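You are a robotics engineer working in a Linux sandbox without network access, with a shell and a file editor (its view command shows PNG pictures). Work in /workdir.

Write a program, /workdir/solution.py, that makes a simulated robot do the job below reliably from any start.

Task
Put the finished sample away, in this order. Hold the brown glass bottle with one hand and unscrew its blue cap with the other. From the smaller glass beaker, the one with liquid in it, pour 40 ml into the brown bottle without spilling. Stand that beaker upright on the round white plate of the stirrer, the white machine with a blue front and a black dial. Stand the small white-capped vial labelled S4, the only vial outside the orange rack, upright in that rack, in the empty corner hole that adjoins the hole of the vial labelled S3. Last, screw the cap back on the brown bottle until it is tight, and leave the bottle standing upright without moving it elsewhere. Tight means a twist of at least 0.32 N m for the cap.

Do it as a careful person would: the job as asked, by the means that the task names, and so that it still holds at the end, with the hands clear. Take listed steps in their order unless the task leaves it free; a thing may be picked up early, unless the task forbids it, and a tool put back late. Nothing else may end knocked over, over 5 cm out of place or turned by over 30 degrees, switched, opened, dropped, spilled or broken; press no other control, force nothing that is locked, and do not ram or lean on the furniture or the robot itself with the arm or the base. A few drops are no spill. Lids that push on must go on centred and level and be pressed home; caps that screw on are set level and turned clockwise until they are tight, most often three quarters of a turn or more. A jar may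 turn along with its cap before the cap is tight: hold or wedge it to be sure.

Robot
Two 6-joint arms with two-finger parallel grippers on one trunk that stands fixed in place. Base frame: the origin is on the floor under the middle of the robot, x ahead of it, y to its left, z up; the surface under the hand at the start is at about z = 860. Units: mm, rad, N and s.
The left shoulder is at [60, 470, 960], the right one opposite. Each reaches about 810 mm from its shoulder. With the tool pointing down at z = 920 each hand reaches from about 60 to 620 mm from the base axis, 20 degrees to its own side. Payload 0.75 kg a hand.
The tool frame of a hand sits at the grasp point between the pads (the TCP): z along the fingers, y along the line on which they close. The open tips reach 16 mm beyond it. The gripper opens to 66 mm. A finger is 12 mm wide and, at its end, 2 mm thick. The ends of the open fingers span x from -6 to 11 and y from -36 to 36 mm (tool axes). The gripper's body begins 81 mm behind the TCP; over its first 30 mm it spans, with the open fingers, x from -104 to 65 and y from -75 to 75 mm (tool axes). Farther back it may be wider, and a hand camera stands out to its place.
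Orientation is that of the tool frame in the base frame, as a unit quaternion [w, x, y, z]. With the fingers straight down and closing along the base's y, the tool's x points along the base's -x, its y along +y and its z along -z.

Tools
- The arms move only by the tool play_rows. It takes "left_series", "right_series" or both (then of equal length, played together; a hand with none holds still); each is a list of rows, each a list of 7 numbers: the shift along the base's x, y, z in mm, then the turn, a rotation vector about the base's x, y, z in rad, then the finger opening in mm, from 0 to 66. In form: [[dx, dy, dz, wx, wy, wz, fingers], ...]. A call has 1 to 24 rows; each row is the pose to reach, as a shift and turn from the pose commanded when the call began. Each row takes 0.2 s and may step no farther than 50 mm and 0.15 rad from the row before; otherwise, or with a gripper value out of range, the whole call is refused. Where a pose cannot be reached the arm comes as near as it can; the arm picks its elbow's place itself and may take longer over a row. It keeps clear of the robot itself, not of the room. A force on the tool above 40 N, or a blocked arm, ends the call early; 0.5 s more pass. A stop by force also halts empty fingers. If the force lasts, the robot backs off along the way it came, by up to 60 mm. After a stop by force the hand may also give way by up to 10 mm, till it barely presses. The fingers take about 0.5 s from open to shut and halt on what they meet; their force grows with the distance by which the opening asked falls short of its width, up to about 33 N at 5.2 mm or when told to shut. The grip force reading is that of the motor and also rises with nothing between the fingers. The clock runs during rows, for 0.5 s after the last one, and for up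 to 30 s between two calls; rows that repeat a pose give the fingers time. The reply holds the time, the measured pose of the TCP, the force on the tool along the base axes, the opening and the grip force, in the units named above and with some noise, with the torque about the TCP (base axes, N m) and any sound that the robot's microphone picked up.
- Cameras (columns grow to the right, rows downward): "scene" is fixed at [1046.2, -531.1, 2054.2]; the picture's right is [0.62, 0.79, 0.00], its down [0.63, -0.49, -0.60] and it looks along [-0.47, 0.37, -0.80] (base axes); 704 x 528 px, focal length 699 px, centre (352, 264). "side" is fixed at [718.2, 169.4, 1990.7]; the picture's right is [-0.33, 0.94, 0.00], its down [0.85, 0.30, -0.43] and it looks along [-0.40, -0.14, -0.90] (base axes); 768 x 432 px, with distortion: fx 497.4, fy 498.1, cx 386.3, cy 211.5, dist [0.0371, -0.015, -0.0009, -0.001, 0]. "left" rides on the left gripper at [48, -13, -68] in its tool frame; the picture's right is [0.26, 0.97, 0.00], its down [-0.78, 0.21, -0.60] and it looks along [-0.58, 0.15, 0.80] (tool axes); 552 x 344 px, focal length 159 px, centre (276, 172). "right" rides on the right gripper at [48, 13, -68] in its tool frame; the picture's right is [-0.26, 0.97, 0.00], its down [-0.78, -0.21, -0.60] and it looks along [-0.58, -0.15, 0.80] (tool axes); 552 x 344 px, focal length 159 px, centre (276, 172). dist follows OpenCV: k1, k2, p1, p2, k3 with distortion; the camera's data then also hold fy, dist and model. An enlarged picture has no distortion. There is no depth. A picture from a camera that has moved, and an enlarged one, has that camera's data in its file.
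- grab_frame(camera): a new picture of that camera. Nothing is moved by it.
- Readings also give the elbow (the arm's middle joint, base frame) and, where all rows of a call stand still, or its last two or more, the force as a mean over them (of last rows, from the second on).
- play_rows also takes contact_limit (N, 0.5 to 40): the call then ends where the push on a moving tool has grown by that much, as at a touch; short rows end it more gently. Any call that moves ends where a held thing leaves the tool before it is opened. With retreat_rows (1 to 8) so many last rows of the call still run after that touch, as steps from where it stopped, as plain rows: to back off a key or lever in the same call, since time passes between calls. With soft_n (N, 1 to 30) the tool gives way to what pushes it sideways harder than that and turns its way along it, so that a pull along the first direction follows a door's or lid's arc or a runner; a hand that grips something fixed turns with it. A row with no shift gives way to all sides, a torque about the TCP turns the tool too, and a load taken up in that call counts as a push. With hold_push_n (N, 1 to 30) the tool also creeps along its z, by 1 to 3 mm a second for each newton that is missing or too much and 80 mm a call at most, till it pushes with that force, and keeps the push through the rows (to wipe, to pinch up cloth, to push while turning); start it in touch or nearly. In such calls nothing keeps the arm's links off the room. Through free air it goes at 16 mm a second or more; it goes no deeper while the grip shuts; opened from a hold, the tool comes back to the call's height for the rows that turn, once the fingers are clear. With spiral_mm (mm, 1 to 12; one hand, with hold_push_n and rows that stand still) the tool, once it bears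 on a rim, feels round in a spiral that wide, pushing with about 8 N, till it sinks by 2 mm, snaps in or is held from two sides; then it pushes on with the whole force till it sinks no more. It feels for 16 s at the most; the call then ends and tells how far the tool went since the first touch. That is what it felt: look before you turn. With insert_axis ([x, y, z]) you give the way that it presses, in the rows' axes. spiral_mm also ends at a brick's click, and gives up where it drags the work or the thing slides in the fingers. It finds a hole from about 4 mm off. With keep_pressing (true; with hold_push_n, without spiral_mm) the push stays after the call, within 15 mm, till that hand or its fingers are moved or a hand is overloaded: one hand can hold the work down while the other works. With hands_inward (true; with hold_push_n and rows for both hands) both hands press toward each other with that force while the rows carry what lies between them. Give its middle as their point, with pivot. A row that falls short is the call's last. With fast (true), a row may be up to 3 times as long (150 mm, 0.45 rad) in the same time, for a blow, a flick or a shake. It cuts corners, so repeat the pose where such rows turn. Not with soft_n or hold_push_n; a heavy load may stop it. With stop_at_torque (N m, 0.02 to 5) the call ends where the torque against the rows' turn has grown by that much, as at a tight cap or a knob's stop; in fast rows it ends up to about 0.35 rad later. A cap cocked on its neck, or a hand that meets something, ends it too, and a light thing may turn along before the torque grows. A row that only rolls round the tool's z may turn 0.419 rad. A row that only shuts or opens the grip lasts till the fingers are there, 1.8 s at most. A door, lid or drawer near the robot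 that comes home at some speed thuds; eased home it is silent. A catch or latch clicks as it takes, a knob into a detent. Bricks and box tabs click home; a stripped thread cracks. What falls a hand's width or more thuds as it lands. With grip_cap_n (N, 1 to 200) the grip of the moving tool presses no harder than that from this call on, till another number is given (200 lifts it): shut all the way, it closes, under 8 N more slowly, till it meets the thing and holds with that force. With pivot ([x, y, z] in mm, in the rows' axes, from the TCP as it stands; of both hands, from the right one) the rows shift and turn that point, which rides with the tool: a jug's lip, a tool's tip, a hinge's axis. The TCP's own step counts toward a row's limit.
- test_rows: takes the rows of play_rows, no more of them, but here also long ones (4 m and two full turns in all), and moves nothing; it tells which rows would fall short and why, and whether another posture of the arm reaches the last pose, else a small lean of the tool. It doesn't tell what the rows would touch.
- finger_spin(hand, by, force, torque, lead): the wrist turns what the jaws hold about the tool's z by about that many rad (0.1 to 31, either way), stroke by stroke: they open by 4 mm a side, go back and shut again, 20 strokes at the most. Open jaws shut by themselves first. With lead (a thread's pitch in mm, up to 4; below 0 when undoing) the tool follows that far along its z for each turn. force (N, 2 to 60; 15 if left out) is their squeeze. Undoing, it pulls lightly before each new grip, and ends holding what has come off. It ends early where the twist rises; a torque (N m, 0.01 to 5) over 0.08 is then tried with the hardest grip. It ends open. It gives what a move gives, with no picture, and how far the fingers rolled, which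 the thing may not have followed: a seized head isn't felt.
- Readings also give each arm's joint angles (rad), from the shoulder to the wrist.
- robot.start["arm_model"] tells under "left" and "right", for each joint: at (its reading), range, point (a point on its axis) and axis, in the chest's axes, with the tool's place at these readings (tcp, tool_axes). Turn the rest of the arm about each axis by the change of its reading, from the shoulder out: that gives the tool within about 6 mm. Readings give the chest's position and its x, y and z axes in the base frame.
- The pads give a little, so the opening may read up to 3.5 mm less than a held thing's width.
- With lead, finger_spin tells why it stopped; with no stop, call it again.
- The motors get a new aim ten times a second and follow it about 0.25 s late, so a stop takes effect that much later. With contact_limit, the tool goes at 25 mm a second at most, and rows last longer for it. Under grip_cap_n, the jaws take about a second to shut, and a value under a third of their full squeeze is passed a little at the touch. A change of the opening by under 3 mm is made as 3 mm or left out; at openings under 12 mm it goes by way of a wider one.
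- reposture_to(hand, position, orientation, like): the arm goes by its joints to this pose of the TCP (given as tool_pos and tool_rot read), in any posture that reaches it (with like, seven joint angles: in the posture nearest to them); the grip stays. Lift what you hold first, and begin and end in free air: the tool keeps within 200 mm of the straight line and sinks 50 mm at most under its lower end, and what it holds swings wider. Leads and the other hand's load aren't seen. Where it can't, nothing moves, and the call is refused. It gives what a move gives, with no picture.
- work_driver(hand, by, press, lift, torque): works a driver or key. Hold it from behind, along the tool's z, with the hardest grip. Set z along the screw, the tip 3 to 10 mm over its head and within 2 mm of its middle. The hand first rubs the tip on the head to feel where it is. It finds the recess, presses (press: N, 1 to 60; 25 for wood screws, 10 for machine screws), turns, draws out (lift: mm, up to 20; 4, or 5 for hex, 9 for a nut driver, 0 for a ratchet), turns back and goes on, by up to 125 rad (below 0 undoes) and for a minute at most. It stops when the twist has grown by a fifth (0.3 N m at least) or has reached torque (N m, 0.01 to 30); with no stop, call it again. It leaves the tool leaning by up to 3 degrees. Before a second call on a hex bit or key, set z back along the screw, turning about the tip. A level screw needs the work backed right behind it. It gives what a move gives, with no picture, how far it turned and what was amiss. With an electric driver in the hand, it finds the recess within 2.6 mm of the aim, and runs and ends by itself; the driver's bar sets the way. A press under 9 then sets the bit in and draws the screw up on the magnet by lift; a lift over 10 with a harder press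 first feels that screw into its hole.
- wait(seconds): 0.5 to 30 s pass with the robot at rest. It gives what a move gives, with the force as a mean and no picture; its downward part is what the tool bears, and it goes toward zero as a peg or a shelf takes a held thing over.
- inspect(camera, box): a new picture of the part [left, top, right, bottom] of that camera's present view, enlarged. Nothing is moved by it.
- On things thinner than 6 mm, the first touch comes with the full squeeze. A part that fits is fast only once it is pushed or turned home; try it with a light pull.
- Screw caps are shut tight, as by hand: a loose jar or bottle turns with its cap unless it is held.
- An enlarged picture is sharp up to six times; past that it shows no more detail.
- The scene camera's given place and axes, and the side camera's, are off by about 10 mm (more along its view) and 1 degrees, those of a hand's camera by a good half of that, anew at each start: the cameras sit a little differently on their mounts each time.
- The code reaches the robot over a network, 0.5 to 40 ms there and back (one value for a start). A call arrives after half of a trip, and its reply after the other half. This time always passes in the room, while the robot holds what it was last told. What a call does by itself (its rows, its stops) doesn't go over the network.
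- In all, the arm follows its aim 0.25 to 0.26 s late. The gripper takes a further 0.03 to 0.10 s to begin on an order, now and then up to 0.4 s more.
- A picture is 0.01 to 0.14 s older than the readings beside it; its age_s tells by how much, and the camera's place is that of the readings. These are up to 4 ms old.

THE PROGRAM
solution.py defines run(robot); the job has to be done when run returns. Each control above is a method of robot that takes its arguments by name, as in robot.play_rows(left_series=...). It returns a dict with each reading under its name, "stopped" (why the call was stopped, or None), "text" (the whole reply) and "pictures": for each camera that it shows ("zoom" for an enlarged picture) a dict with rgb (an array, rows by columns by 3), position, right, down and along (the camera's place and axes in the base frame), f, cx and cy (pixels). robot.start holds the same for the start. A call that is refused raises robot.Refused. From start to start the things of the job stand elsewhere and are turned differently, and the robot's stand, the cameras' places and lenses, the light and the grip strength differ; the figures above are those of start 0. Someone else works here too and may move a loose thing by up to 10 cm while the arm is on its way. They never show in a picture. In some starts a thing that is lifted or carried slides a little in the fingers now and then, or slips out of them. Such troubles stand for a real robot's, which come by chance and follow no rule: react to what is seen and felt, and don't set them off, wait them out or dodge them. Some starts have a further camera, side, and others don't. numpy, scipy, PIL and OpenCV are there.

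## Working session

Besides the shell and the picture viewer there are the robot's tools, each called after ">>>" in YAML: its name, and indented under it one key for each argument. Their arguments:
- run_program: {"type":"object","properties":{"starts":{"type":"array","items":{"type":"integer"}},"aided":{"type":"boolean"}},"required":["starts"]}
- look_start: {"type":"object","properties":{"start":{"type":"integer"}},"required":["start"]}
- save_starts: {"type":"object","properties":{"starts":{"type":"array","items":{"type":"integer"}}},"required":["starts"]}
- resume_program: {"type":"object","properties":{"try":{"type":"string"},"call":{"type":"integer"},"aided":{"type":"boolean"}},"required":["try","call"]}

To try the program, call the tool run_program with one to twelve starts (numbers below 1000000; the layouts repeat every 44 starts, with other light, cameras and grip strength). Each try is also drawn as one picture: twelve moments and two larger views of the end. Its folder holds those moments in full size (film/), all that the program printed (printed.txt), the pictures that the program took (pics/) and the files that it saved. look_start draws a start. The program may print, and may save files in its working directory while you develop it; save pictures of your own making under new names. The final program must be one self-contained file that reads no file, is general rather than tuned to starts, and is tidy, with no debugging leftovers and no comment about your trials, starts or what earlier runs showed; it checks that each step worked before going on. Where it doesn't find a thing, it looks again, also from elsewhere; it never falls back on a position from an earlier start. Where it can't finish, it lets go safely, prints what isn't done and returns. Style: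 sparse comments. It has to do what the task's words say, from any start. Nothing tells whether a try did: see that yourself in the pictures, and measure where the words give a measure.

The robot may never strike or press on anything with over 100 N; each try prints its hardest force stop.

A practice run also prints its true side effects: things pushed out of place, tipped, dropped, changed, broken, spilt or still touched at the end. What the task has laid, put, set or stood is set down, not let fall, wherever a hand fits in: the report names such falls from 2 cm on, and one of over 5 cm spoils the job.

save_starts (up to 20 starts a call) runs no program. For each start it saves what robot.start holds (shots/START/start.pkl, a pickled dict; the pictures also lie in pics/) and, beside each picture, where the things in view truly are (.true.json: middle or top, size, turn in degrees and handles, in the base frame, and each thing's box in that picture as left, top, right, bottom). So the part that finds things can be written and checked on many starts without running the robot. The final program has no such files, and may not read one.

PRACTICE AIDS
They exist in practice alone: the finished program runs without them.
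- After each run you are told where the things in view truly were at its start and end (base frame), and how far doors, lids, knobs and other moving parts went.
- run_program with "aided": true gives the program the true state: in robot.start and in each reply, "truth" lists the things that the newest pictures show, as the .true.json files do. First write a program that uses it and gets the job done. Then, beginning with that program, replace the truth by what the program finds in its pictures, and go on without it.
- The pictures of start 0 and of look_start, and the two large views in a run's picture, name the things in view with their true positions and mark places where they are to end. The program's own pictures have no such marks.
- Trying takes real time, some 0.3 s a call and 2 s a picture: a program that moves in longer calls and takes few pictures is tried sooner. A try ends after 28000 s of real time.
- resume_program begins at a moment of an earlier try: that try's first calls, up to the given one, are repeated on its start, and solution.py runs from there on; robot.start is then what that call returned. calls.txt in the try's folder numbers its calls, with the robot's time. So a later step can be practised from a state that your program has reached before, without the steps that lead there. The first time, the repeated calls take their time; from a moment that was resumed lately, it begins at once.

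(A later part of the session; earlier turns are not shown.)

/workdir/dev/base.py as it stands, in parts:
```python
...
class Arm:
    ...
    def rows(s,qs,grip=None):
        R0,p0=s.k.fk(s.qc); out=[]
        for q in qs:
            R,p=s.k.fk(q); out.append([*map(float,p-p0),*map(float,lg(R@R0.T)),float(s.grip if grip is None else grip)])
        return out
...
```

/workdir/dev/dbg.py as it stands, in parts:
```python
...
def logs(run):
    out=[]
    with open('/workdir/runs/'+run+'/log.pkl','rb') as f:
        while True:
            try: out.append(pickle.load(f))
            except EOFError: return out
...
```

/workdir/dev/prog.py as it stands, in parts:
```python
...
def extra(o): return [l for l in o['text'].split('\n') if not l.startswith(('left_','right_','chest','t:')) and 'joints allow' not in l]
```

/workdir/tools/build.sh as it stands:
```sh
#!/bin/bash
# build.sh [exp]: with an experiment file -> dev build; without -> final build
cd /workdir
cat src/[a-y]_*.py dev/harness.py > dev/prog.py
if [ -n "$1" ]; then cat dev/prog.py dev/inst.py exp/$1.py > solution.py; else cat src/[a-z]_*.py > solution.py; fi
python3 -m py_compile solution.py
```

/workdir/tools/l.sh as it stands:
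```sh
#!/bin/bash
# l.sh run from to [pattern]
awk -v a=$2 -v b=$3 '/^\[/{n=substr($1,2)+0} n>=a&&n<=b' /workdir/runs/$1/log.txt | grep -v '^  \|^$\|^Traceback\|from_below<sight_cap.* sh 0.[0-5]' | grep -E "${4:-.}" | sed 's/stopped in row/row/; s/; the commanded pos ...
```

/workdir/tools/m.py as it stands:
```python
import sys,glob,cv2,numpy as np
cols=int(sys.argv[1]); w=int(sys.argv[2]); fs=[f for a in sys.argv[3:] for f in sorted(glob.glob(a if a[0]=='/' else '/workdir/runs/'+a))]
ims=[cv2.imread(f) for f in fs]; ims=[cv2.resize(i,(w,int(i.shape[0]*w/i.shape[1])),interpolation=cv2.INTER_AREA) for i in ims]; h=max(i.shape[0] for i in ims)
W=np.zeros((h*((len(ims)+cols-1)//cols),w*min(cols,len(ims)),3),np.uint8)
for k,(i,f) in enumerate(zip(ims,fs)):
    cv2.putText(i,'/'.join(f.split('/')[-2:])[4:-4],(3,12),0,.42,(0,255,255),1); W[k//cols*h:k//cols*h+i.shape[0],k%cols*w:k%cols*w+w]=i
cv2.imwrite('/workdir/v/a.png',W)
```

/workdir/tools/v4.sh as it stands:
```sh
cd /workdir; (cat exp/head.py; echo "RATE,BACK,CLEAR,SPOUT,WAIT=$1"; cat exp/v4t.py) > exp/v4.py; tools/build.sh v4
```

>>> resume_program:
  try: "034_start22"
  call: 121

```text
start 22: the program crashed; ended at 413 s after 76 calls; force stops 0; side effects: none; picture: runs/041_start22/film.png
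truly, at the start (base frame, mm): lab bottle middle [350.0, -111.0, 928.0], turned 132.0 degrees; small beaker middle [328.0, -305.0, 896.0], turned -34.0 degrees; stirrer plate top [650.0, -220.0, 930.0], turned -90.0 degrees; sample vial middle [350.0, 0.0, 888.0], turned -90.0 degrees; vial rack back third hole top [533.0, 34.0, 864.0], turned -87.0 degrees; cap middle [350.0, -111.0, 989.0], turned 132.0 degrees; fluorescence detector zero key middle [551.0, 540.0, 992.0], slid to -0.0 (shut 0.0, open 1.0); fluorescence detector ex key middle [550.0, 560.0, 999.0], slid to -0.0 (shut 0.0, open 1.0); fluorescence detector digit three key middle [550.0, 577.0, 999.0], slid to -0.0 (shut 0.0, open 1.0); fluorescence detector digit two key middle [549.0, 594.0, 999.0], slid to -0.0 (shut 0.0, open 1.0); fluorescence detector digit one key middle [549.0, 610.0, 999.0], slid to -0.0 (shut 0.0, open 1.0); fluorescence detector read key middle [551.0, 540.0, 961.0], slid to -0.0 (shut 0.0, open 1.0); fluorescence detector ok key middle [550.0, 568.0, 953.0], slid to -0.0 (shut 0.0, open 1.0); vial cap middle [350.0, 0.0, 914.0], turned -90.0 degrees; medium beaker middle [485.0, -210.0, 907.0], turned -70.0 degrees; cell lid middle [644.0, 411.0, 1059.0], turned to -0.0 degrees (shut 0.0, open 120.0)
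truly, at the end (base frame, mm): lab bottle middle [346.0, -109.0, 928.0], turned 127.0 degrees; small beaker middle [329.0, -301.0, 896.0], turned -156.0 degrees; stirrer plate top [650.0, -220.0, 930.0], turned -90.0 degrees; sample vial middle [350.0, 0.0, 888.0], turned -90.0 degrees; vial rack back third hole top [533.0, 34.0, 864.0], turned -87.0 degrees; cap middle [302.0, -462.0, 873.0], turned 108.0 degrees; sponge middle [475.0, -350.0, 873.0]; medium beaker middle [485.0, -210.0, 907.0], turned -70.0 degrees; stirrer dial middle [536.0, -259.0, 894.0], turned to 0.0 degrees (shut 0.0, open 180.0); measuring cylinder middle [490.0, -540.0, 985.0], turned -90.0 degrees; fluorescence detector zero key middle [551.0, 540.0, 992.0], slid to -0.0 (shut 0.0, open 1.0); stir bar middle [488.0, -111.0, 864.0], turned -70.0 degrees; mixer cup middle [580.0, -430.0, 951.0], slid to -0.0 (shut 0.0, open 4.0); vortex mixer middle [580.0, -430.0, 899.0], turned -95.0 degrees; fluorescence detector read key middle [551.0, 540.0, 961.0], slid to -0.0 (shut 0.0, open 1.0); cell lid middle [644.0, 411.0, 1059.0], turned to -0.0 degrees (shut 0.0, open 120.0)
truly, parts that move: fluorescence detector zero key slides from 0 (shut) to 1 (open) mm: -0 at the start, -0 to -0 on the way, -0 at the end; fluorescence detector ex key slides from 0 (shut) to 1 (open) mm: -0 at the start, -0 to -0 on the way, -0 at the end; fluorescence detector digit three key slides from 0 (shut) to 1 (open) mm: -0 at the start, -0 to -0 on the way, -0 at the end; fluorescence detector digit two key slides from 0 (shut) to 1 (open) mm: -0 at the start, -0 to -0 on the way, -0 at the end; fluorescence detector digit one key slides from 0 (shut) to 1 (open) mm: -0 at the start, -0 to -0 on the way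, -0 at the end; fluorescence detector read key slides from 0 (shut) to 1 (open) mm: -0 at the start, -0 to -0 on the way, -0 at the end; fluorescence detector ok key slides from 0 (shut) to 1 (open) mm: -0 at the start, -0 to -0 on the way, -0 at the end; cell lid turns from 0 (shut) to 120 (open) degrees: -0 at the start, -0 to -0 on the way, -0 at the end
58.8751433962703 0.5459339783233689 0.0 0.9 2.6179938779914944
58.21465826921828 0.4363323129985824 -0.10960166532478643
tilt 74.73939778446046
left 20.18274127128535
Traceback (most recent call last):
  File "solution.py", line 2148, in run
    P.lift(heading); real=Bottle(); real.place=job.bottle.place; job.left.things=hand.things=job.things+(real,)
    ~~~~~~^^^^^^^^^
  File "solution.py", line 1794, in lift
    hand.go(*way[0], speed=120)
    ~~~~~~~^^^^^^^^^^^^^^^^^^^^
  File "solution.py", line 1170, in go
    self.travel(self.solve(R, p), speed)
    ~~~~~~~~~~~^^^^^^^^^^^^^^^^^^^^^^^^^
  File "solution.py", line 1167, in travel
    raise Failed(f'the {self.side} arm is held up')
<run_path>.Failed: the right arm is held up
```

```bash
cd /workdir; tools/v4.sh "0.025,6,7,0,5"
```

```text
(no output)
```

>>> resume_program:
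  try: "034_start22"
  call: 121

```text
start 22: the program crashed; ended at 370 s after 56 calls; force stops 0; side effects: none; picture: runs/042_start22/film.png
truly, at the start (base frame, mm): lab bottle middle [350.0, -111.0, 928.0], turned 132.0 degrees; small beaker middle [328.0, -305.0, 896.0], turned -34.0 degrees; stirrer plate top [650.0, -220.0, 930.0], turned -90.0 degrees; sample vial middle [350.0, 0.0, 888.0], turned -90.0 degrees; vial rack back third hole top [533.0, 34.0, 864.0], turned -87.0 degrees; cap middle [350.0, -111.0, 989.0], turned 132.0 degrees; fluorescence detector zero key middle [551.0, 540.0, 992.0], slid to -0.0 (shut 0.0, open 1.0); fluorescence detector ex key middle [550.0, 560.0, 999.0], slid to -0.0 (shut 0.0, open 1.0); fluorescence detector digit three key middle [550.0, 577.0, 999.0], slid to -0.0 (shut 0.0, open 1.0); fluorescence detector digit two key middle [549.0, 594.0, 999.0], slid to -0.0 (shut 0.0, open 1.0); fluorescence detector digit one key middle [549.0, 610.0, 999.0], slid to -0.0 (shut 0.0, open 1.0); fluorescence detector read key middle [551.0, 540.0, 961.0], slid to -0.0 (shut 0.0, open 1.0); fluorescence detector ok key middle [550.0, 568.0, 953.0], slid to -0.0 (shut 0.0, open 1.0); vial cap middle [350.0, 0.0, 914.0], turned -90.0 degrees; medium beaker middle [485.0, -210.0, 907.0], turned -70.0 degrees; cell lid middle [644.0, 411.0, 1059.0], turned to -0.0 degrees (shut 0.0, open 120.0)
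truly, at the end (base frame, mm): lab bottle middle [346.0, -109.0, 928.0], turned 127.0 degrees; small beaker middle [328.0, -300.0, 896.0], turned -34.0 degrees; stirrer plate top [650.0, -220.0, 930.0], turned -90.0 degrees; sample vial middle [350.0, 0.0, 888.0], turned -90.0 degrees; vial rack back third hole top [533.0, 34.0, 864.0], turned -87.0 degrees; cap middle [302.0, -462.0, 873.0], turned 108.0 degrees; sponge middle [475.0, -350.0, 873.0]; medium beaker middle [485.0, -210.0, 907.0], turned -70.0 degrees; stirrer dial middle [536.0, -259.0, 894.0], turned to 0.0 degrees (shut 0.0, open 180.0); measuring cylinder middle [490.0, -540.0, 985.0], turned -90.0 degrees; fluorescence detector zero key middle [551.0, 540.0, 992.0], slid to -0.0 (shut 0.0, open 1.0); stir bar middle [488.0, -111.0, 864.0], turned -70.0 degrees; mixer cup middle [580.0, -430.0, 951.0], slid to -0.0 (shut 0.0, open 4.0); vortex mixer middle [580.0, -430.0, 899.0], turned -95.0 degrees; fluorescence detector read key middle [551.0, 540.0, 961.0], slid to -0.0 (shut 0.0, open 1.0); cell lid middle [644.0, 411.0, 1059.0], turned to -0.0 degrees (shut 0.0, open 120.0)
truly, parts that move: fluorescence detector zero key slides from 0 (shut) to 1 (open) mm: -0 at the start, -0 to -0 on the way, -0 at the end; fluorescence detector ex key slides from 0 (shut) to 1 (open) mm: -0 at the start, -0 to -0 on the way, -0 at the end; fluorescence detector digit three key slides from 0 (shut) to 1 (open) mm: -0 at the start, -0 to -0 on the way, -0 at the end; fluorescence detector digit two key slides from 0 (shut) to 1 (open) mm: -0 at the start, -0 to -0 on the way, -0 at the end; fluorescence detector digit one key slides from 0 (shut) to 1 (open) mm: -0 at the start, -0 to -0 on the way,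 -0 at the end; fluorescence detector read key slides from 0 (shut) to 1 (open) mm: -0 at the start, -0 to -0 on the way, -0 at the end; fluorescence detector ok key slides from 0 (shut) to 1 (open) mm: -0 at the start, -0 to -0 on the way, -0 at the end; cell lid turns from 0 (shut) to 120 (open) degrees: -0 at the start, -0 to -0 on the way, -0 at the end
58.78341998391571 0.5449700934060803 0.0 0.9 2.530727415391778
tilt 75.90083431795242
left 17.00797424536275
Traceback (most recent call last):
  File "solution.py", line 2148, in run
    P.lift(heading); real=Bottle(); real.place=job.bottle.place; job.left.things=hand.things=job.things+(real,)
    ~~~~~~^^^^^^^^^
  File "solution.py", line 1794, in lift
    hand.go(*way[0], speed=120)
    ~~~~~~~^^^^^^^^^^^^^^^^^^^^
  File "solution.py", line 1170, in go
    self.travel(self.solve(R, p), speed)
    ~~~~~~~~~~~^^^^^^^^^^^^^^^^^^^^^^^^^
  File "solution.py", line 1167, in travel
    raise Failed(f'the {self.side} arm is held up')
<run_path>.Failed: the right arm is held up
```

```bash
cd /workdir; python3 tools/m.py 4 470 '04[012]_start22/p??.jpg'
```

```text
(no output)
```

View /workdir/v/a.png

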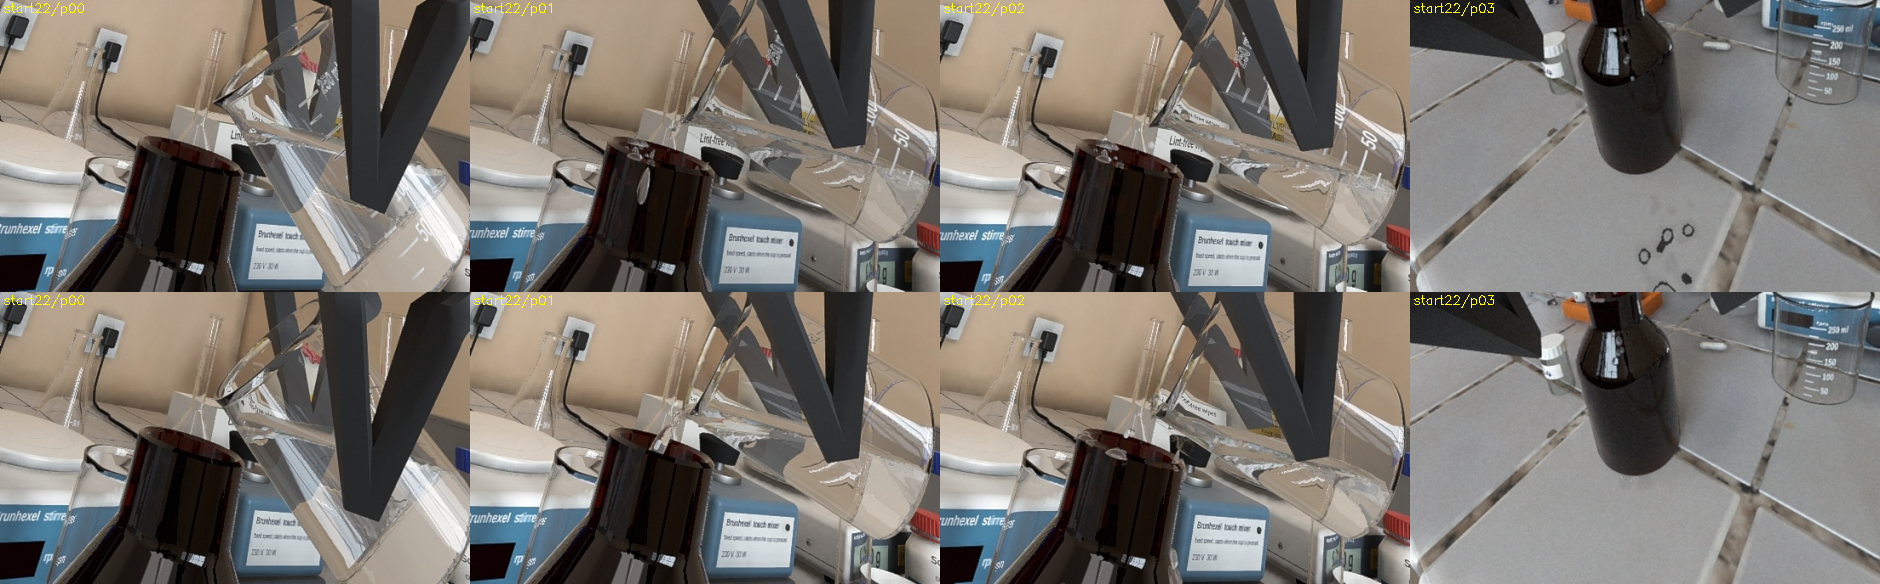

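```bash
cd /workdir; tools/l.sh 042_start22 168 180 | cut -c1-260 | tail -8; cat dev/ez.py; cd dev; python3 ez.py 042_start22 right 40 56 2>&1 | tail -18 | cut -c1-220; python3 - <<'EOF'
from dbg import *
L=logs('042_start22')
for e in L[-8:]:
    print(type(e), [ (k if not isinstance(k,(dict,list)) else '...') for k in (e if isinstance(e,(list,tuple)) else e.keys())][:6])
EOF
```

```text
[172 t361] fit Beaker confirm<inspect<measure sh 0.62 [334.8 -298.3 1.1] moved [-1.7 -1. 1.1] tilt0.0 
[173 t361] fit Beaker confirm<measure<g sh 0.48 [335.6 -296.8 0.6] moved [0.8 1.5 0.6] tilt0.0 
[173 t361] Beaker.content 16.53
[173 t361] fit Beaker confirm<measure<g sh 0.63 [336.6 -297.3 -1.1] moved [0.9 -0.5 -1.1] tilt0.0 
[173 t361] Beaker.content 17.99
[173 t361] fit Beaker confirm<measure<g sh 0.62 [334.8 -298.3 1.1] moved [-1.7 -1. 1.1] tilt0.0 
[173 t361] Beaker.content 17.01
[173 t361] Pouring.measure 17.01
from dbg import *
run,side,a,b=sys.argv[1],sys.argv[2],int(sys.argv[3]),int(sys.argv[4])
job=restore(None,run+'/s1')[1][0]; h=getattr(job,side)
prev=None
for e in logs(run):
    if a-1<=e['n']<=b and side+'_tool_pos' in e['out']:
        h.read(e['out']); q=h.q.copy(); rows=e['kw'].get(side+'_series')
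        if prev is not None: print(e['n'],e['call'][:4],None if not rows else (len(rows),np.array(rows[-1][:3]),rows[-1][6]),'dq',1e3*(q-prev)[[0,1,2,4]],'p',h.pose()[1]-[0,0,BENCH],np.array(e['out'][side+'_ft_force']),'w',h.width,'hz %.1f'%(e['out'][h.other.side+'_tool_pos'][2]-860),'give %.2f'%h.give())
        prev=q
Traceback (most recent call last):
  File "/workdir/dev/ez.py", line 3, in <module>
    job=restore(None,run+'/s1')[1][0]; h=getattr(job,side)
        ~~~~~~~^^^^^^^^^^^^^^^^
  File "/workdir/dev/prog.py", line 2023, in restore
    with open('/workdir/runs/'+path+'.st' if path[0]!='/' else path,'rb') as f:
         ~~~~^^^^^^^^^^^^^^^^^^^^^^^^^^^^^^^^^^^^^^^^^^^^^^^^^^^^^^^^^^^^
FileNotFoundError: [Errno 2] No such file or directory: '/workdir/runs/042_start22/s1.st'
<class 'dict'> ['call', 'kw', 'out', 'n']
<class 'dict'> ['call', 'kw', 'out', 'n']
<class 'dict'> ['call', 'kw', 'out', 'n']
<class 'dict'> ['call', 'kw', 'out', 'n']
<class 'dict'> ['call', 'kw', 'out', 'n']
<class 'dict'> ['call', 'kw', 'out', 'n']
<class 'dict'> ['call', 'kw', 'out', 'n']
<class 'dict'> ['call', 'kw', 'out', 'n']
```

```bash
cd /workdir/dev; python3 - <<'EOF'
from dbg import *
L=logs('042_start22')
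for e in L[-22:]:
    o=e['out']; rows=e['kw'].get('right_series')
    if 'right_tool_pos' in o: print(e['n'],e['call'][:4],rows and (len(rows),np.round(rows[-1],2)),np.round(o['right_joint angles'],2),o['right_tool_pos'],o['stopped'],extra(o))
EOF
```

```text
156 play (7, array([-0.9,  2.4, -4.1, -0. ,  0. ,  0. ,  0. ])) [ 0.5 -0.2  0.   2.8  0.1 -0.3 -0.1] [338.6, -312.4, 891.6] None []
157 play (7, array([-0.3, -1.9, -2.8, -0. ,  0. , -0. ,  0. ])) [ 0.6 -0.2  0.   2.8  0.2 -0.3 -0.1] [338.6, -312.0, 891.4] None []
158 play (7, array([-0.8, -0.8, -2.8, -0. ,  0. ,  0. ,  0. ])) [ 0.6 -0.2  0.   2.8  0.2 -0.3 -0.1] [339.0, -311.7, 891.2] None []
159 play (2, array([ 1.2,  1.5,  4.8,  0. , -0. , -0. ,  0. ])) [ 0.6 -0.2  0.   2.8  0.2 -0.3 -0.1] [339.2, -311.7, 891.3] None []
160 play (1, array([0., 0., 0., 0., 0., 0., 0.])) [ 0.6 -0.2  0.   2.8  0.2 -0.3 -0.1] [339.2, -311.7, 891.3] None []
161 play (3, array([ 0.,  0.,  0.,  0.,  0.,  0., 66.])) [ 0.6 -0.2  0.   2.8  0.2 -0.3 -0.1] [338.3, -312.1, 889.3] None []
162 play (8, array([-47.3, -19.9,  23.4,   0. ,   0. ,   0. ,  66. ])) [ 0.6 -0.5  0.   2.9  0.4 -0.1 -0.3] [290.8, -331.1, 908.1] None []
163 play (9, array([ -9.8, -10.1,  45.3,   0. ,  -0. ,  -0. ,  66. ])) [ 0.6 -0.8  0.   2.8 -0.3  0.2  0.3] [277.7, -344.0, 946.8] None []
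164 play None [ 0.6 -0.8  0.   2.8 -0.3  0.2  0.4] [278.6, -344.4, 948.9] None []
165 play (5, array([-5.8,  3.6, 62.6,  0. ,  0. ,  0. , 66. ])) [ 0.6 -0.9  0.   2.7 -0.1  0.5  0.1] [274.1, -340.6, 1009.0] None []
166 play (9, array([ 19.7, 156.5,  11. ,  -0.2,   0.3,   0.4,  66. ])) [ 0.9 -0.3  0.   2.1  0.1  0.8 -0.1] [294.0, -185.4, 1025.1] None []
168 play (1, array([ 0.,  0.,  0.,  0.,  0.,  0., 66.])) [ 0.9 -0.3  0.   2.1  0.1  0.8 -0.1] [293.4, -185.0, 1025.3] None []
169 play (9, array([  43.5, -114. ,  -41.6,   -0.3,    0.3,   -0.3,   66. ])) [ 0.5 -0.1  0.   2.   0.1  1.2 -0. ] [335.4, -297.0, 984.3] None []
171 play (8, array([-50. , -32.6, -13.9,   0.2,  -0.4,  -0. ,  66. ])) [ 0.5 -0.6  0.   2.5  0.1  0.7 -0.1] [289.0, -328.7, 969.8] None []
174 play (8, array([-6.7, -9.4, 17.1,  0.2, -0.3, -0. , 66. ])) [ 0.6 -0.8  0.   2.7 -0.   0.3  0.1] [281.0, -337.6, 988.6] None []
175 play (9, array([  0.6,   1.5, -67.9,  -0. ,   0. ,   0. ,  66. ])) [ 0.6 -0.6  0.   2.9  0.2 -0.  -0.2] [281.8, -335.4, 925.2] None []
176 play (7, array([ 3.8,  1.1, 13.1,  0. , -0. , -0. , 66. ])) [ 0.5 -0.7  0.   2.9  0.3 -0.  -0.3] [282.3, -337.3, 927.4] None []
177 play (7, array([-0.9,  1.4, -8.2, -0. ,  0. ,  0. , 66. ])) [ 0.5 -0.6  0.   2.9  0.4 -0.  -0.3] [282.7, -336.8, 924.7] None []
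```

```bash
cd /workdir; wc -l src/*.py; cat src/a_core.py
```

```text
  382 src/a_core.py
  214 src/b_survey.py
  178 src/c_fit.py
  276 src/d_things.py
  215 src/e_hand.py
  140 src/f_job.py
  313 src/g_bottle.py
  180 src/h_beaker.py
   92 src/i_vial.py
   26 src/z_run.py
 2016 total
"""Put the finished sample away: open the bottle, pour, stow beaker and vial, close the bottle.

Units are mm, rad, N and ml. The arms are first calibrated against the bench top.
"""
import copy

import cv2
import numpy as np
from scipy.ndimage import map_coordinates
from scipy.optimize import least_squares, minimize
from scipy.spatial import cKDTree
from scipy.spatial.transform import Rotation

BENCH = 860.0
UP = np.array([0.0, 0.0, 1.0])
OPEN = 66.0


class Failed(Exception):
    """A step could not be done."""


def turn(vector):
    return Rotation.from_rotvec(vector).as_matrix()


def turn_of(matrix):
    return Rotation.from_matrix(matrix).as_rotvec()


def rot_y(a):
    c, s = np.cos(a), np.sin(a)
    return np.array([[c, 0, s], [0, 1, 0], [-s, 0, c]])


def rot_z(a):
    c, s = np.cos(a), np.sin(a)
    return np.array([[c, -s, 0], [s, c, 0], [0, 0, 1]])


def facing(heading, pitch, roll=0.0):
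    """Tool axes for fingers that point along heading, pitch below level."""
    return rot_z(heading) @ rot_y(np.pi / 2 + pitch) @ rot_z(roll)


def norm(v):
    return float(np.linalg.norm(v))


def unit(v):
    return np.asarray(v, float) / norm(v)


def wrap(a):
    return (a + np.pi) % (2 * np.pi) - np.pi


def bearing(v):
    return float(np.arctan2(v[1], v[0]))


def level(a):
    return np.array([np.cos(a), np.sin(a), 0.0])


def at(xy, height):
    return np.array([xy[0], xy[1], BENCH + height])


def apart(a, b):
    return norm(np.subtract(a[:2], b[:2]))


class View:
    """A picture with its pinhole camera."""

    def __init__(self, picture):
        self.rgb = picture['rgb']
        self.f = picture['f']
        self.centre = np.array([picture['cx'], picture['cy']], float)
        self.p = np.array(picture['position'], float)
        u, _, v = np.linalg.svd(np.array([picture[k] for k in ('right', 'down', 'along')], float).T)
        self.R = u @ v
        self.signals = {}

    def signal(self, make):
        if make not in self.signals:
            self.signals[make] = make(self.rgb)
        return self.signals[make]

    def placed(self, R, p):
        view = copy.copy(self)
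        view.R, view.p = R, p
        return view

    def shifted(self, x):
        return self.placed(turn(x[3:]) @ self.R, self.p + x[:3])

    def depth(self, points):
        return (np.asarray(points, float) - self.p) @ self.R[:, 2]

    def project(self, points):
        d = (np.asarray(points, float) - self.p) @ self.R
        return self.centre + self.f * d[..., :2] / np.maximum(d[..., 2:], 1e-3)

    def ray(self, uv):
        d = (np.asarray(uv, float) - self.centre) / self.f
        return np.concatenate([d, np.ones(d.shape[:-1] + (1,))], -1) @ self.R.T

    def hit(self, uv, height=0.0):
        d = self.ray(uv)
        return self.p + d * ((BENCH + height - self.p[2]) / d[..., 2:])

    def inside(self, uv, margin=0):
        h, w = self.rgb.shape[:2]
        return (uv[..., 0] > margin) & (uv[..., 0] < w - margin) & (uv[..., 1] > margin) & (uv[..., 1] < h - margin)

    def sample(self, image, uv):
        uv = (uv - 0.5).astype(np.float32)
        return cv2.remap(image, uv[..., 0], uv[..., 1], cv2.INTER_LINEAR, borderMode=cv2.BORDER_REPLICATE)


class Arm:
    """One arm: kinematics, calibration and moves that allow for the joints' friction."""

    UPPER, UPPER_LEAN, FORE, HAND = 305.85, 0.196, 300.0, 199.8
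    JOINTS = [0, 1, 3, 4, 5, 6]
    PLAY = np.array([0.0025, 0.018, 0.008, 0.002, 0.003, 0.002])
    STIFFNESS = 1000 * np.array([100.0, 265.0, 227.0, 20.0, 37.0, 12.0])
    LEAST_BEND = 0.42
    other = None

    def __init__(self, robot, side):
        self.robot, self.side = robot, side
        start = robot.start
        model = start['arm_model'][side]
        self.base = np.add(start['chest position'], model['point'][1])
        self.sign = np.array([1.0] * 6 if side == 'right' else [-1.0, 1, 1, -1, 1, -1])
        self.limits = np.array(model['range'])[self.JOINTS].T
        self.error = np.zeros(15)
        self.camera_error, self.camera_spread = np.zeros(6), np.array([5, 5, 6, 0.008, 0.008, 0.008])
        self.grip = OPEN
        self.read(start)
        self.aim, self.push = self.q, np.zeros(6)
        R, p = self.forward(self.q)
        camera = View(start['pictures'][side])
        self.mount = R.T @ camera.R, R.T @ (camera.p - p)
        self.frame = camera.rgb.shape[1::-1], camera.f, camera.centre

    def chain(self, q):
        waist = rot_z(q[0])
        elbow = self.base + (waist @ rot_y(q[1] + self.UPPER_LEAN))[:, 2] * self.UPPER
        fore = waist @ rot_y(q[1] + q[2])
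        wrist = elbow + fore[:, 2] * self.FORE
        rolled = fore @ rot_z(q[3])
        R = rolled @ rot_y(q[4]) @ rot_z(q[5])
        axes = np.array([UP, waist[:, 1], waist[:, 1], fore[:, 2], rolled[:, 1], R[:, 2]])
        return R, wrist + R[:, 2] * self.HAND, axes, np.array([self.base, self.base, elbow, wrist, wrist, wrist])

    def forward(self, q):
        return self.chain(q)[:2]

    def jacobian(self, q):
        _, p, axes, points = self.chain(q)
        return np.vstack([np.cross(axes, p - points).T, axes.T])

    def levers(self, q):
        """How far upper arm, forearm and hand stand out from the shoulder's plumb line, each up to 1."""
        R, _, axes, _ = self.chain(q)
        out = np.cross(R[:, 2], -UP)
        return np.sin(q[1] + self.UPPER_LEAN), np.sin(q[1] + q[2]), axes @ out

    def sag(self, q):
        upper, fore, hand = self.levers(q)
        return 1e-3 * np.array([0, 18 * upper + 13 * fore + 5 * hand[1], 4 * fore + 2 * hand[2], 0, 5 * hand[4], 0])

    def offsets(self, q, error=None):
        e = self.error if error is None else error
        upper, fore, hand = self.levers(q)
        return e[:6] + [0, e[12] * (upper + 0.7 * fore), e[13] * fore, e[14] * hand[3], e[14] * hand[4], 0]

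    def pose(self, q=None, error=None):
        """True axes and place of the tool at these joint readings."""
        q = self.q if q is None else q
        return self.forward(q + self.offsets(q, error))

    def eye(self, q=None, error=None):
        e = self.error if error is None else error
        R, p = self.pose(q, e)
        return R @ turn(e[9:12]) @ self.mount[0], p + R @ (self.mount[1] + e[6:9])

    def balls(self, q):
        """Balls (x, y, z, radius) that roughly cover the arm."""
        R, p, _, joints = self.chain(q)
        nodes = np.c_[[self.base - 100 * UP, self.base, joints[2], joints[3], p - 130 * R[:, 2], p - 90 * R[:, 2], p],
                      [60, 50, 40, 40, 40, 75, 20]]
        return np.vstack([np.linspace(a, b, n) for a, b, n in zip(nodes, nodes[1:], (2, 7, 7, 2, 1, 4))])

    def hides(self, eye, points, q=None):
        """Which points the arm hides from an eye."""
        balls = self.balls(self.q if q is None else q)
        rays = np.reshape(points, (-1, 3)) - eye
        length = np.linalg.norm(rays, axis=1, keepdims=True)
        along = rays / length @ (balls[:, :3] - eye).T
        return np.any((((balls[:, :3] - eye) ** 2).sum(1) - along ** 2 < balls[:, 3] ** 2) & (along < length), axis=1)

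    def stretch(self, q):
        return norm(self.chain(q)[3][3] - self.base)

    def solve(self, R, p, near=None):
        """Joint readings that truly put the tool at this pose, or None."""
        w = p - R[:, 2] * self.HAND - self.base
        out = np.hypot(w[0], w[1])
        c = (w @ w - self.UPPER ** 2 - self.FORE ** 2) / (2 * self.UPPER * self.FORE)
        if not -1 < c < np.cos(self.LEAST_BEND - self.UPPER_LEAN):
            return None
        bend = np.arccos(c)
        lean = np.arctan2(out, w[2]) - np.arctan2(self.FORE * np.sin(bend), self.UPPER + self.FORE * np.cos(bend))
        M = (rot_z(bearing(w)) @ rot_y(lean + bend)).T @ R
        found = []
        for s in (1, -1):
            q = np.array([bearing(w), lean - self.UPPER_LEAN, bend + self.UPPER_LEAN, np.arctan2(s * M[1, 2], s * M[0, 2]),
                          s * np.arccos(np.clip(M[2, 2], -1, 1)), np.arctan2(s * M[2, 1], -s * M[2, 0])])
            q -= self.offsets(q - self.offsets(q))
            if np.all(q > self.limits[0] + 0.03) and np.all(q < self.limits[1] - 0.03):
                found.append(q)
        return min(found, key=lambda q: abs(q[3]) if near is None else np.abs(q - near).sum(), default=None)

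    def read(self, reply):
        self.reply = reply
        self.width = reply[self.side + '_grip_width']
        q = np.array(reply[self.side + '_joint angles'])[self.JOINTS] * self.sign
        _, p, axes, points = self.chain(q)
        at_elbow = np.zeros((3, 6))
        at_elbow[:, :2] = np.cross(axes[:2], points[2] - self.base).T
        A = np.vstack([self.jacobian(q)[:3] / 0.15, at_elbow / 0.15, np.eye(6) / 6e-4])
        b = np.r_[(reply[self.side + '_tool_pos'] - p) / 0.15, (reply[self.side + '_elbow'] - points[2]) / 0.15, np.zeros(6)]
        self.q = q + np.linalg.lstsq(A, b, rcond=None)[0]

    def call(self, tool, **arguments):
        reply = getattr(self.robot, tool)(**arguments)
        for arm in (self, self.other):
            arm.read(reply)
        return reply

    @property
    def lag(self):
        """How far the motors' aim leads the joints: what friction can explain, and any push asked for."""
        return self.push + np.clip(self.aim - self.push - self.q, -self.PLAY, self.PLAY)

    def play(self, aims, grip=None, **options):
        """Send motor aims (joint space) as rows; gives why it stopped, or None."""
        self.grip = self.grip if grip is None else float(np.clip(grip, 0, OPEN))
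        while len(aims):
            last = self.q + self.lag
            R0, p0 = Ra, pa = self.forward(last - self.sag(last))
            rows = []
            while len(aims) and len(rows) < 24:
                share = 1.0
                while True:
                    aim = last + share * (aims[0] - last)
                    R, p = self.forward(aim - self.sag(aim))
                    if norm(p - pa) < 48 and norm(turn_of(R @ Ra.T)) < 0.145:
                        break
                    share *= 0.7
                aims = aims[1:] if share == 1 else aims
                last, Ra, pa = aim, R, p
                rows.append([float(v) for v in (*(p - p0), *turn_of(R @ R0.T), self.grip)])
            stop = self.call('play_rows', **{self.side + '_series': rows}, **options)['stopped']
            self.aim = last
            if stop:
                for arm in (self, self.other):
                    arm.aim, arm.push = arm.q + arm.sag(arm.q), np.zeros(6)
                return stop
        return None

    def give(self):
        """How far the tool yields upward, in mm for each newton."""
        return float(self.jacobian(self.q)[2] ** 2 @ (1 / self.STIFFNESS))

    def press(self, force):
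        """Keep bearing down with this force on what the tool rests on."""
        push = -force * self.jacobian(self.q)[2] / self.STIFFNESS
        if not self.play([self.q + self.lag + s * (push - self.push) for s in (0.3, 0.6, 0.85, 1)]):
            self.push = push

    def follow(self, path, rest=0, **options):
        """Pass through joint readings, one a row, leading each joint by its friction."""
        aims, lag, last = [], self.lag, self.q
        for q in path:
            lag = np.clip(lag + 6 * (q - last), -self.PLAY, self.PLAY)
            aims.append(q + lag)
            last = q
        return self.play(aims + aims[-1:] * rest, **options)

    @staticmethod
    def eased(rows):
        """Shares of a way that takes this many rows at full speed, with a soft start and stop."""
        n = int(np.ceil(rows)) + (3 if rows > 1 else 1)
        k = np.arange(n)
        speed = np.minimum(1, np.minimum((k + 1) / 2.5, (n - k - 0.5) / 3))
        return np.cumsum(speed) / speed.sum()

    def swing(self, goal, speed=180.0, **options):
        """Go to joint readings by the joints."""
        poses = [self.forward(self.q + s * (goal - self.q)) for s in np.linspace(0, 1, 9)]
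        way = max(max(norm(b[1] - a[1]), 300 * norm(turn_of(b[0] @ a[0].T))) for a, b in zip(poses, poses[1:])) * 8
        way = max(way, 150 * np.abs(goal - self.q).max())
        return self.follow([self.q + s * (goal - self.q) for s in self.eased(way / (0.2 * speed))], **options)

    def trace(self, poses, q=None):
        """Joint readings along true poses, or None where one is out of reach."""
        path = []
        for R, p in poses:
            q = self.solve(R, p, q)
            if q is None:
                return None
            path.append(q)
        return path

    def line(self, R, p, speed=100.0, **options):
        """Go straight to a true pose."""
        R0, p0 = self.pose()
        w = turn_of(R @ R0.T)
        way = max(norm(p - p0), 200 * norm(w))
        path = self.trace([(turn(s * w) @ R0, p0 + s * (p - p0)) for s in self.eased(way / (0.2 * speed))], self.q)
        if path is None or np.abs(np.diff([self.q] + path, axis=0)).max() > 0.5:
            goal = self.solve(R, p, self.q)
            if goal is None:
                raise Failed(f'the {self.side} hand does not reach {np.round(p)}')
            return self.swing(goal, speed, **options)
        return self.follow(path, **options)

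    def nudge(self, R, p, slack, tilt, point):
        """Bring a point of the tool to its place at this pose. Shoulder and elbow stick, so they move only if they must."""
        Rn, pn = self.pose()
        J = self.jacobian(self.q + self.offsets(self.q))
        J[:3] += np.cross(J[3:].T, Rn @ point).T
        scale = np.r_[slack, [tilt] * 3]
        A, b = J / scale[:, None], np.r_[p + R @ point - pn - Rn @ point, turn_of(R @ Rn.T)] / scale
        for free in ([0, 3, 4, 5], [0, 2, 3, 4, 5], [0, 1, 3, 4, 5], list(range(6))):
            step = np.zeros(6)
            step[free] = np.linalg.solve(A[:, free].T @ A[:, free] + 100 * np.eye(len(free)), A[:, free].T @ b)
            if norm(b - A @ step) < 0.8:
                break
        lag = np.where(np.abs(step) > 4e-4, np.sign(step) * self.PLAY, self.lag)
        lag[1:3] = np.where(step[1:3] == 0, 0.3 * self.lag[1:3], lag[1:3])
        first, last = self.q + 0.3 * self.lag + 0.7 * lag, self.q + step + lag
        return self.play([first + s * (last - first) for s in (0, 0.3, 0.55, 0.75, 0.9, 1, 1)])

    def settle(self, R, p, across=0.7, height=2.0, tilt=0.02, point=np.zeros(3), tries=6):
        """Correct the rest error of a point of the tool."""
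        for _ in range(tries):
            Rn, pn = self.pose()
            miss = p + R @ point - pn - Rn @ point
            if norm(miss[:2]) < across and abs(miss[2]) < height and norm(turn_of(R @ Rn.T)) < tilt:
                return True
            self.nudge(R, p, [across / 3, across / 3, height], tilt, point)
        return False

    def fingers(self, width, rest=1, **options):
        return self.play([self.q + self.lag] * (1 + rest), grip=width, **options)

    def look(self, target=None, radius=None):
        """A picture from the hand, enlarged round a target if one is given."""
        (w, h), f, centre = self.frame
        R, p = self.eye()
        box = [0, 0, w, h] if target is None else box_round((target - p) @ R, radius, f, centre, w, h)
        view = View(self.robot.inspect(camera=self.side, box=box)['pictures']['zoom']).placed(R, p)
        view.q = self.q.copy()
        return view


def box_round(d, radius, f, centre, w, h):
    """Part of a w by h picture that shows a ball at d (camera axes)."""
    if d[2] < 20:
        return [0, 0, w, h]
    uv = centre + f * d[:2] / d[2]
    half_h = float(np.clip(radius * f * norm(d) / d[2] ** 2, h / 12, h / 2))
    half = np.array([half_h * w / h, half_h])
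    uv = np.clip(uv, half, [w, h] - half)
    return [int(round(v)) for v in (*(uv - half), *(uv + half))]
```

```bash
cd /workdir; cat src/e_hand.py
```

```text
class Slipped(Failed):
    """What a hand held has left it."""


def block(xs, ys, zs, step=14):
    grid = np.stack(np.meshgrid(*[np.linspace(a, b, 2 + int(abs(b - a) / step)) for a, b in (xs, ys, zs)]), -1).reshape(-1, 3)
    return grid[np.any((grid == grid.min(0)) | (grid == grid.max(0)), axis=1)]


class Hand(Arm):
    """An arm with its shape, what it holds, and moves that keep clear of the things around."""

    BODY = np.vstack([block((31, 65), (-30, 30), (-85, -51)), block((-104, -25), (-22, 22), (-125, -81)),
                      block((-22, 22), (-75, 75), (-111, -81)), block((-30, 30), (-30, 30), (-215, -111), 25)])
    FINGER = np.array([(x, y, 16 - d) for d in (0, 7, 14, 22, 30, 40, 52, 65, 80)
                       for x in np.linspace(-1 - 0.36 * min(d, 60), 8.5 + 0.33 * min(d, 65), 3)
                       for y in (0.1 * d, 3 + 0.42 * min(d, 55))])

    def __init__(self, robot, side, things):
        super().__init__(robot, side)
        self.things = things
        self.load = self.seat = self.first_seat = self.load_width = self.home = None

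    def cloud(self, q, width=None):
        """Points on hand, forearm and load."""
        R, p, _, joints = self.chain(q + self.offsets(q))
        finger = self.FINGER + [0, (self.width if width is None else width) / 2, 0]
        points = [self.BODY, finger, finger * [1, -1, 1]]
        if self.load:
            radius, height = self.load.outline[-1]
            points.append(self.seat[1] + np.vstack([ring(radius, 0, 12), ring(radius, height, 12)]) @ self.seat[0].T)
        fore = np.linspace(joints[2], joints[3], 8)[:, None] + 32 * np.vstack([np.eye(3), -np.eye(3)])
        return np.vstack([p + np.vstack(points) @ R.T, fore.reshape(-1, 3)])

    def beside(self, q, width):
        """This hand for planning, with the other one at these joint readings."""
        hand = copy.copy(self)
        hand.other = copy.copy(self.other)
        hand.other.q, hand.other.width = q, width
        return hand

    def room(self, path, skip=(), width=None):
        """Least distance to the bench, the things on it and the other hand along joint readings."""
        points = np.vstack([self.cloud(q, width) for q in path])
        gaps = [thing.gap(points) for thing in self.things if thing.place is not None and thing is not self.load and thing not in skip]
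        other = cKDTree(self.other.cloud(self.other.q)).query(points, distance_upper_bound=60)[0].min()
        return min(*gaps, other - 5, points[:, 2].min() - BENCH + 8, 50)

    def cost(self, poses, skip=(), width=None):
        """What lack of room and of reach at these poses counts for."""
        path = self.trace(poses)
        room = 0 if path is None else self.room(path, skip, width)
        if room < 3:
            return np.inf
        return 0.1 * max(0, 20 - room) + 0.2 * max(0, 10 - room) + 0.04 * max(0, max(map(self.stretch, path)) - 570)

    def cheapest(self, options, skip=(), width=None):
        """Of (cost, poses, ...) the cheapest, with its whole cost."""
        found, least = None, np.inf
        for option in sorted(options, key=lambda option: option[0]):
            if option[0] >= least:
                break
            cost = option[0] + self.cost(option[1], skip, width)
            if cost < least:
                found, least = option, cost
        if found is None:
            raise Failed(f'the {self.side} hand has no room or reach')
        return least, *found[1:]

    def best(self, options, skip=(), width=None):
        return self.cheapest(options, skip, width)[1:]

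    def play(self, aims, grip=None, **options):
        stop = super().play(aims, grip, **options)
        if self.load and self.grip == 0 and (self.width < self.load_width - 8 or 'left the' in (stop or '')):
            thing, self.load = self.load, None
            thing.place = at(self.pose()[1], 0)
            raise Slipped(f'the {thing.name} slipped from the {self.side} hand')
        return stop

    def raised(self, q, lift, stretch=575):
        """Joint readings with the tool higher, drawn back as far as its reach needs."""
        R, p = self.pose(q)
        for back in np.arange(0, 200, 10):
            higher = self.solve(R, p + lift * UP - back * level(q[0]), q)
            if higher is not None and self.stretch(higher) < max(stretch, self.stretch(q) + 2):
                return higher
        return q

    def rise(self, height=200):
        """Go up, at first as straight as the arm can."""
        for most, stretch, speed in ((32, 596, 60), (np.inf, 575, 120)):
            lift = min(most, BENCH + height - self.pose()[1][2])
            if lift > 8:
                self.reach(*self.pose(self.raised(self.q, lift, stretch)), speed)

    def travel(self, goal, speed=180.0):
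        """Go to joint readings, over whatever is in the way."""
        if goal is None or self.room([goal]) < -3:
            raise Failed(f'the {self.side} hand has no room or reach')
        for _ in range(3):
            wanted = min(30, self.room([self.q]) - 2, self.room([goal]) - 2)
            routes = []
            for first, last in ((0, 0), (60, 0), (0, 60), (60, 60), (130, 60), (60, 130), (130, 130), (200, 200)):
                stops = [self.raised(q, lift) for q, lift in ((self.q, first), (goal, last)) if lift] + [goal]
                path = np.vstack([np.linspace(a, b, 3 + int(12 * np.abs(b - a).max())) for a, b in zip([self.q] + stops, stops)])
                routes.append((self.room(path), stops))
                if routes[-1][0] >= wanted:
                    break
            room, stops = max(routes, key=lambda route: route[0])
            if room < min(wanted, 8):
                raise Failed(f'the {self.side} hand finds no free way')
            if not any(self.swing(q, speed, rest=int(q is goal)) for q in stops) and np.abs(self.q - goal).max() < 0.1:
                return
        raise Failed(f'the {self.side} arm is held up')

    def go(self, R, p, speed=180.0):
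        self.travel(self.solve(R, p), speed)

    def reach(self, R, p, speed=60.0):
        """A straight move that has to arrive."""
        for _ in range(2):
            if not self.line(R, p, speed) and norm(self.pose()[1] - p) < 12:
                return
        raise Failed(f'the {self.side} hand is held up')

    def along(self, poses, **options):
        """Pass through true poses, one a row."""
        path = self.trace(poses, self.q)
        if path is None:
            raise Failed(f'the {self.side} hand does not reach so far')
        return self.follow(path, **options)

    def shut(self, name, least, most):
        self.fingers(0, rest=2)
        if not least < self.width < most:
            width = self.width
            self.fingers(OPEN)
            raise Failed(f'the fingers shut to {width:.0f} mm on the {name}')

    def take(self, thing, heading, height, foot=None):
        """Note how an upright thing sits in the shut fingers, which hold it at this height."""
        foot = thing.place if foot is None else foot
        R, p = self.pose()
        up = unit(R.T @ UP * [1, 0, 1])
        middle = R.T @ (foot + height * UP - p) * [1, 0, 1]
        ahead = R.T @ level(heading)
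        ahead = unit(ahead - up * (ahead @ up))
        self.load, self.load_width, self.home = thing, self.width, (heading, foot)
        self.seat = self.first_seat = np.column_stack([ahead, np.cross(up, ahead), up]), middle - height * up

    def carried(self):
        """Axes and foot of the load."""
        R, p = self.pose()
        return R @ self.seat[0], p + R @ self.seat[1]

    def carrying(self, axes, foot):
        """The tool's pose that gives the load these axes and this foot."""
        R = axes @ self.seat[0].T
        return R, foot - R @ self.seat[1]

    def review(self, limit=np.inf):
        """Measure how the load sits now; gives how far it has slid since it was taken, which may not pass the limit."""
        view, (R, p) = self.look(), self.pose()
        self.seat = self.load.follow(view.placed(R.T @ view.R, R.T @ (view.p - p)), *self.seat)
        axes, foot = (now - first for now, first in zip(self.seat, self.first_seat))
        slid = max(norm(foot), norm(foot + self.load.outline[-1][1] * axes[:, 2]))
        if slid > limit:
            raise Failed(f'the {self.load.name} has slid in the fingers')
        return slid

    def hover(self, axes, foot, across, height=2.5, tries=6):
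        """Bring the load to rest with these axes at this foot."""
        return self.settle(*self.carrying(axes, foot), across, height, point=self.seat[1], tries=tries)

    def ease(self, axes, foot):
        """Lower the load in steps, till it is at this foot or held up; gives the way that is left."""
        start = height = self.carried()[1][2]
        stuck, strain = 0.0, np.zeros(6)
        for _ in range(30):
            if height < foot[2] + 1.5:
                break
            self.nudge(*self.carrying(axes, np.r_[foot[:2], height - 3]), [0.25, 0.25, 1.0], 0.03, self.seat[1])
            moved = height - self.carried()[1][2]
            height -= moved
            stuck, strain = (0.0, 0.0) if moved > 2 else (stuck + 3 - moved, strain + self.aim - self.q - self.lag)
            if stuck > (2.5 + 2 * self.give()) * (1 if height < start - 2 else 2):
                self.play([self.q + self.lag - s * strain for s in (0.5, 1)])
                self.aim = self.q
                break
        return height - foot[2]

    def feel_in(self):
        """Feel round on a rim till the load sinks in."""
        if not self.play([self.q + self.lag] * 3, hold_push_n=4, spiral_mm=4, insert_axis=[0, 0, -1]):
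            self.aim = self.q

    def put(self, heading, foot):
        """Set the load down and open the fingers."""
        axes = rot_z(heading)
        self.review()
        self.reach(*self.carrying(axes, foot + 12 * UP))
        self.hover(axes, foot + 10 * UP, across=2.0, height=3.0, tries=3)
        self.ease(axes, foot - 15 * UP)
        self.let_go()

    def let_go(self, opening=OPEN):
        if self.load:
            self.load.place, self.load = self.carried()[1], None
        if self.push.any():
            self.press(0)
        self.play([self.q + 0.3 * self.lag])
        self.fingers(opening, rest=2)
```

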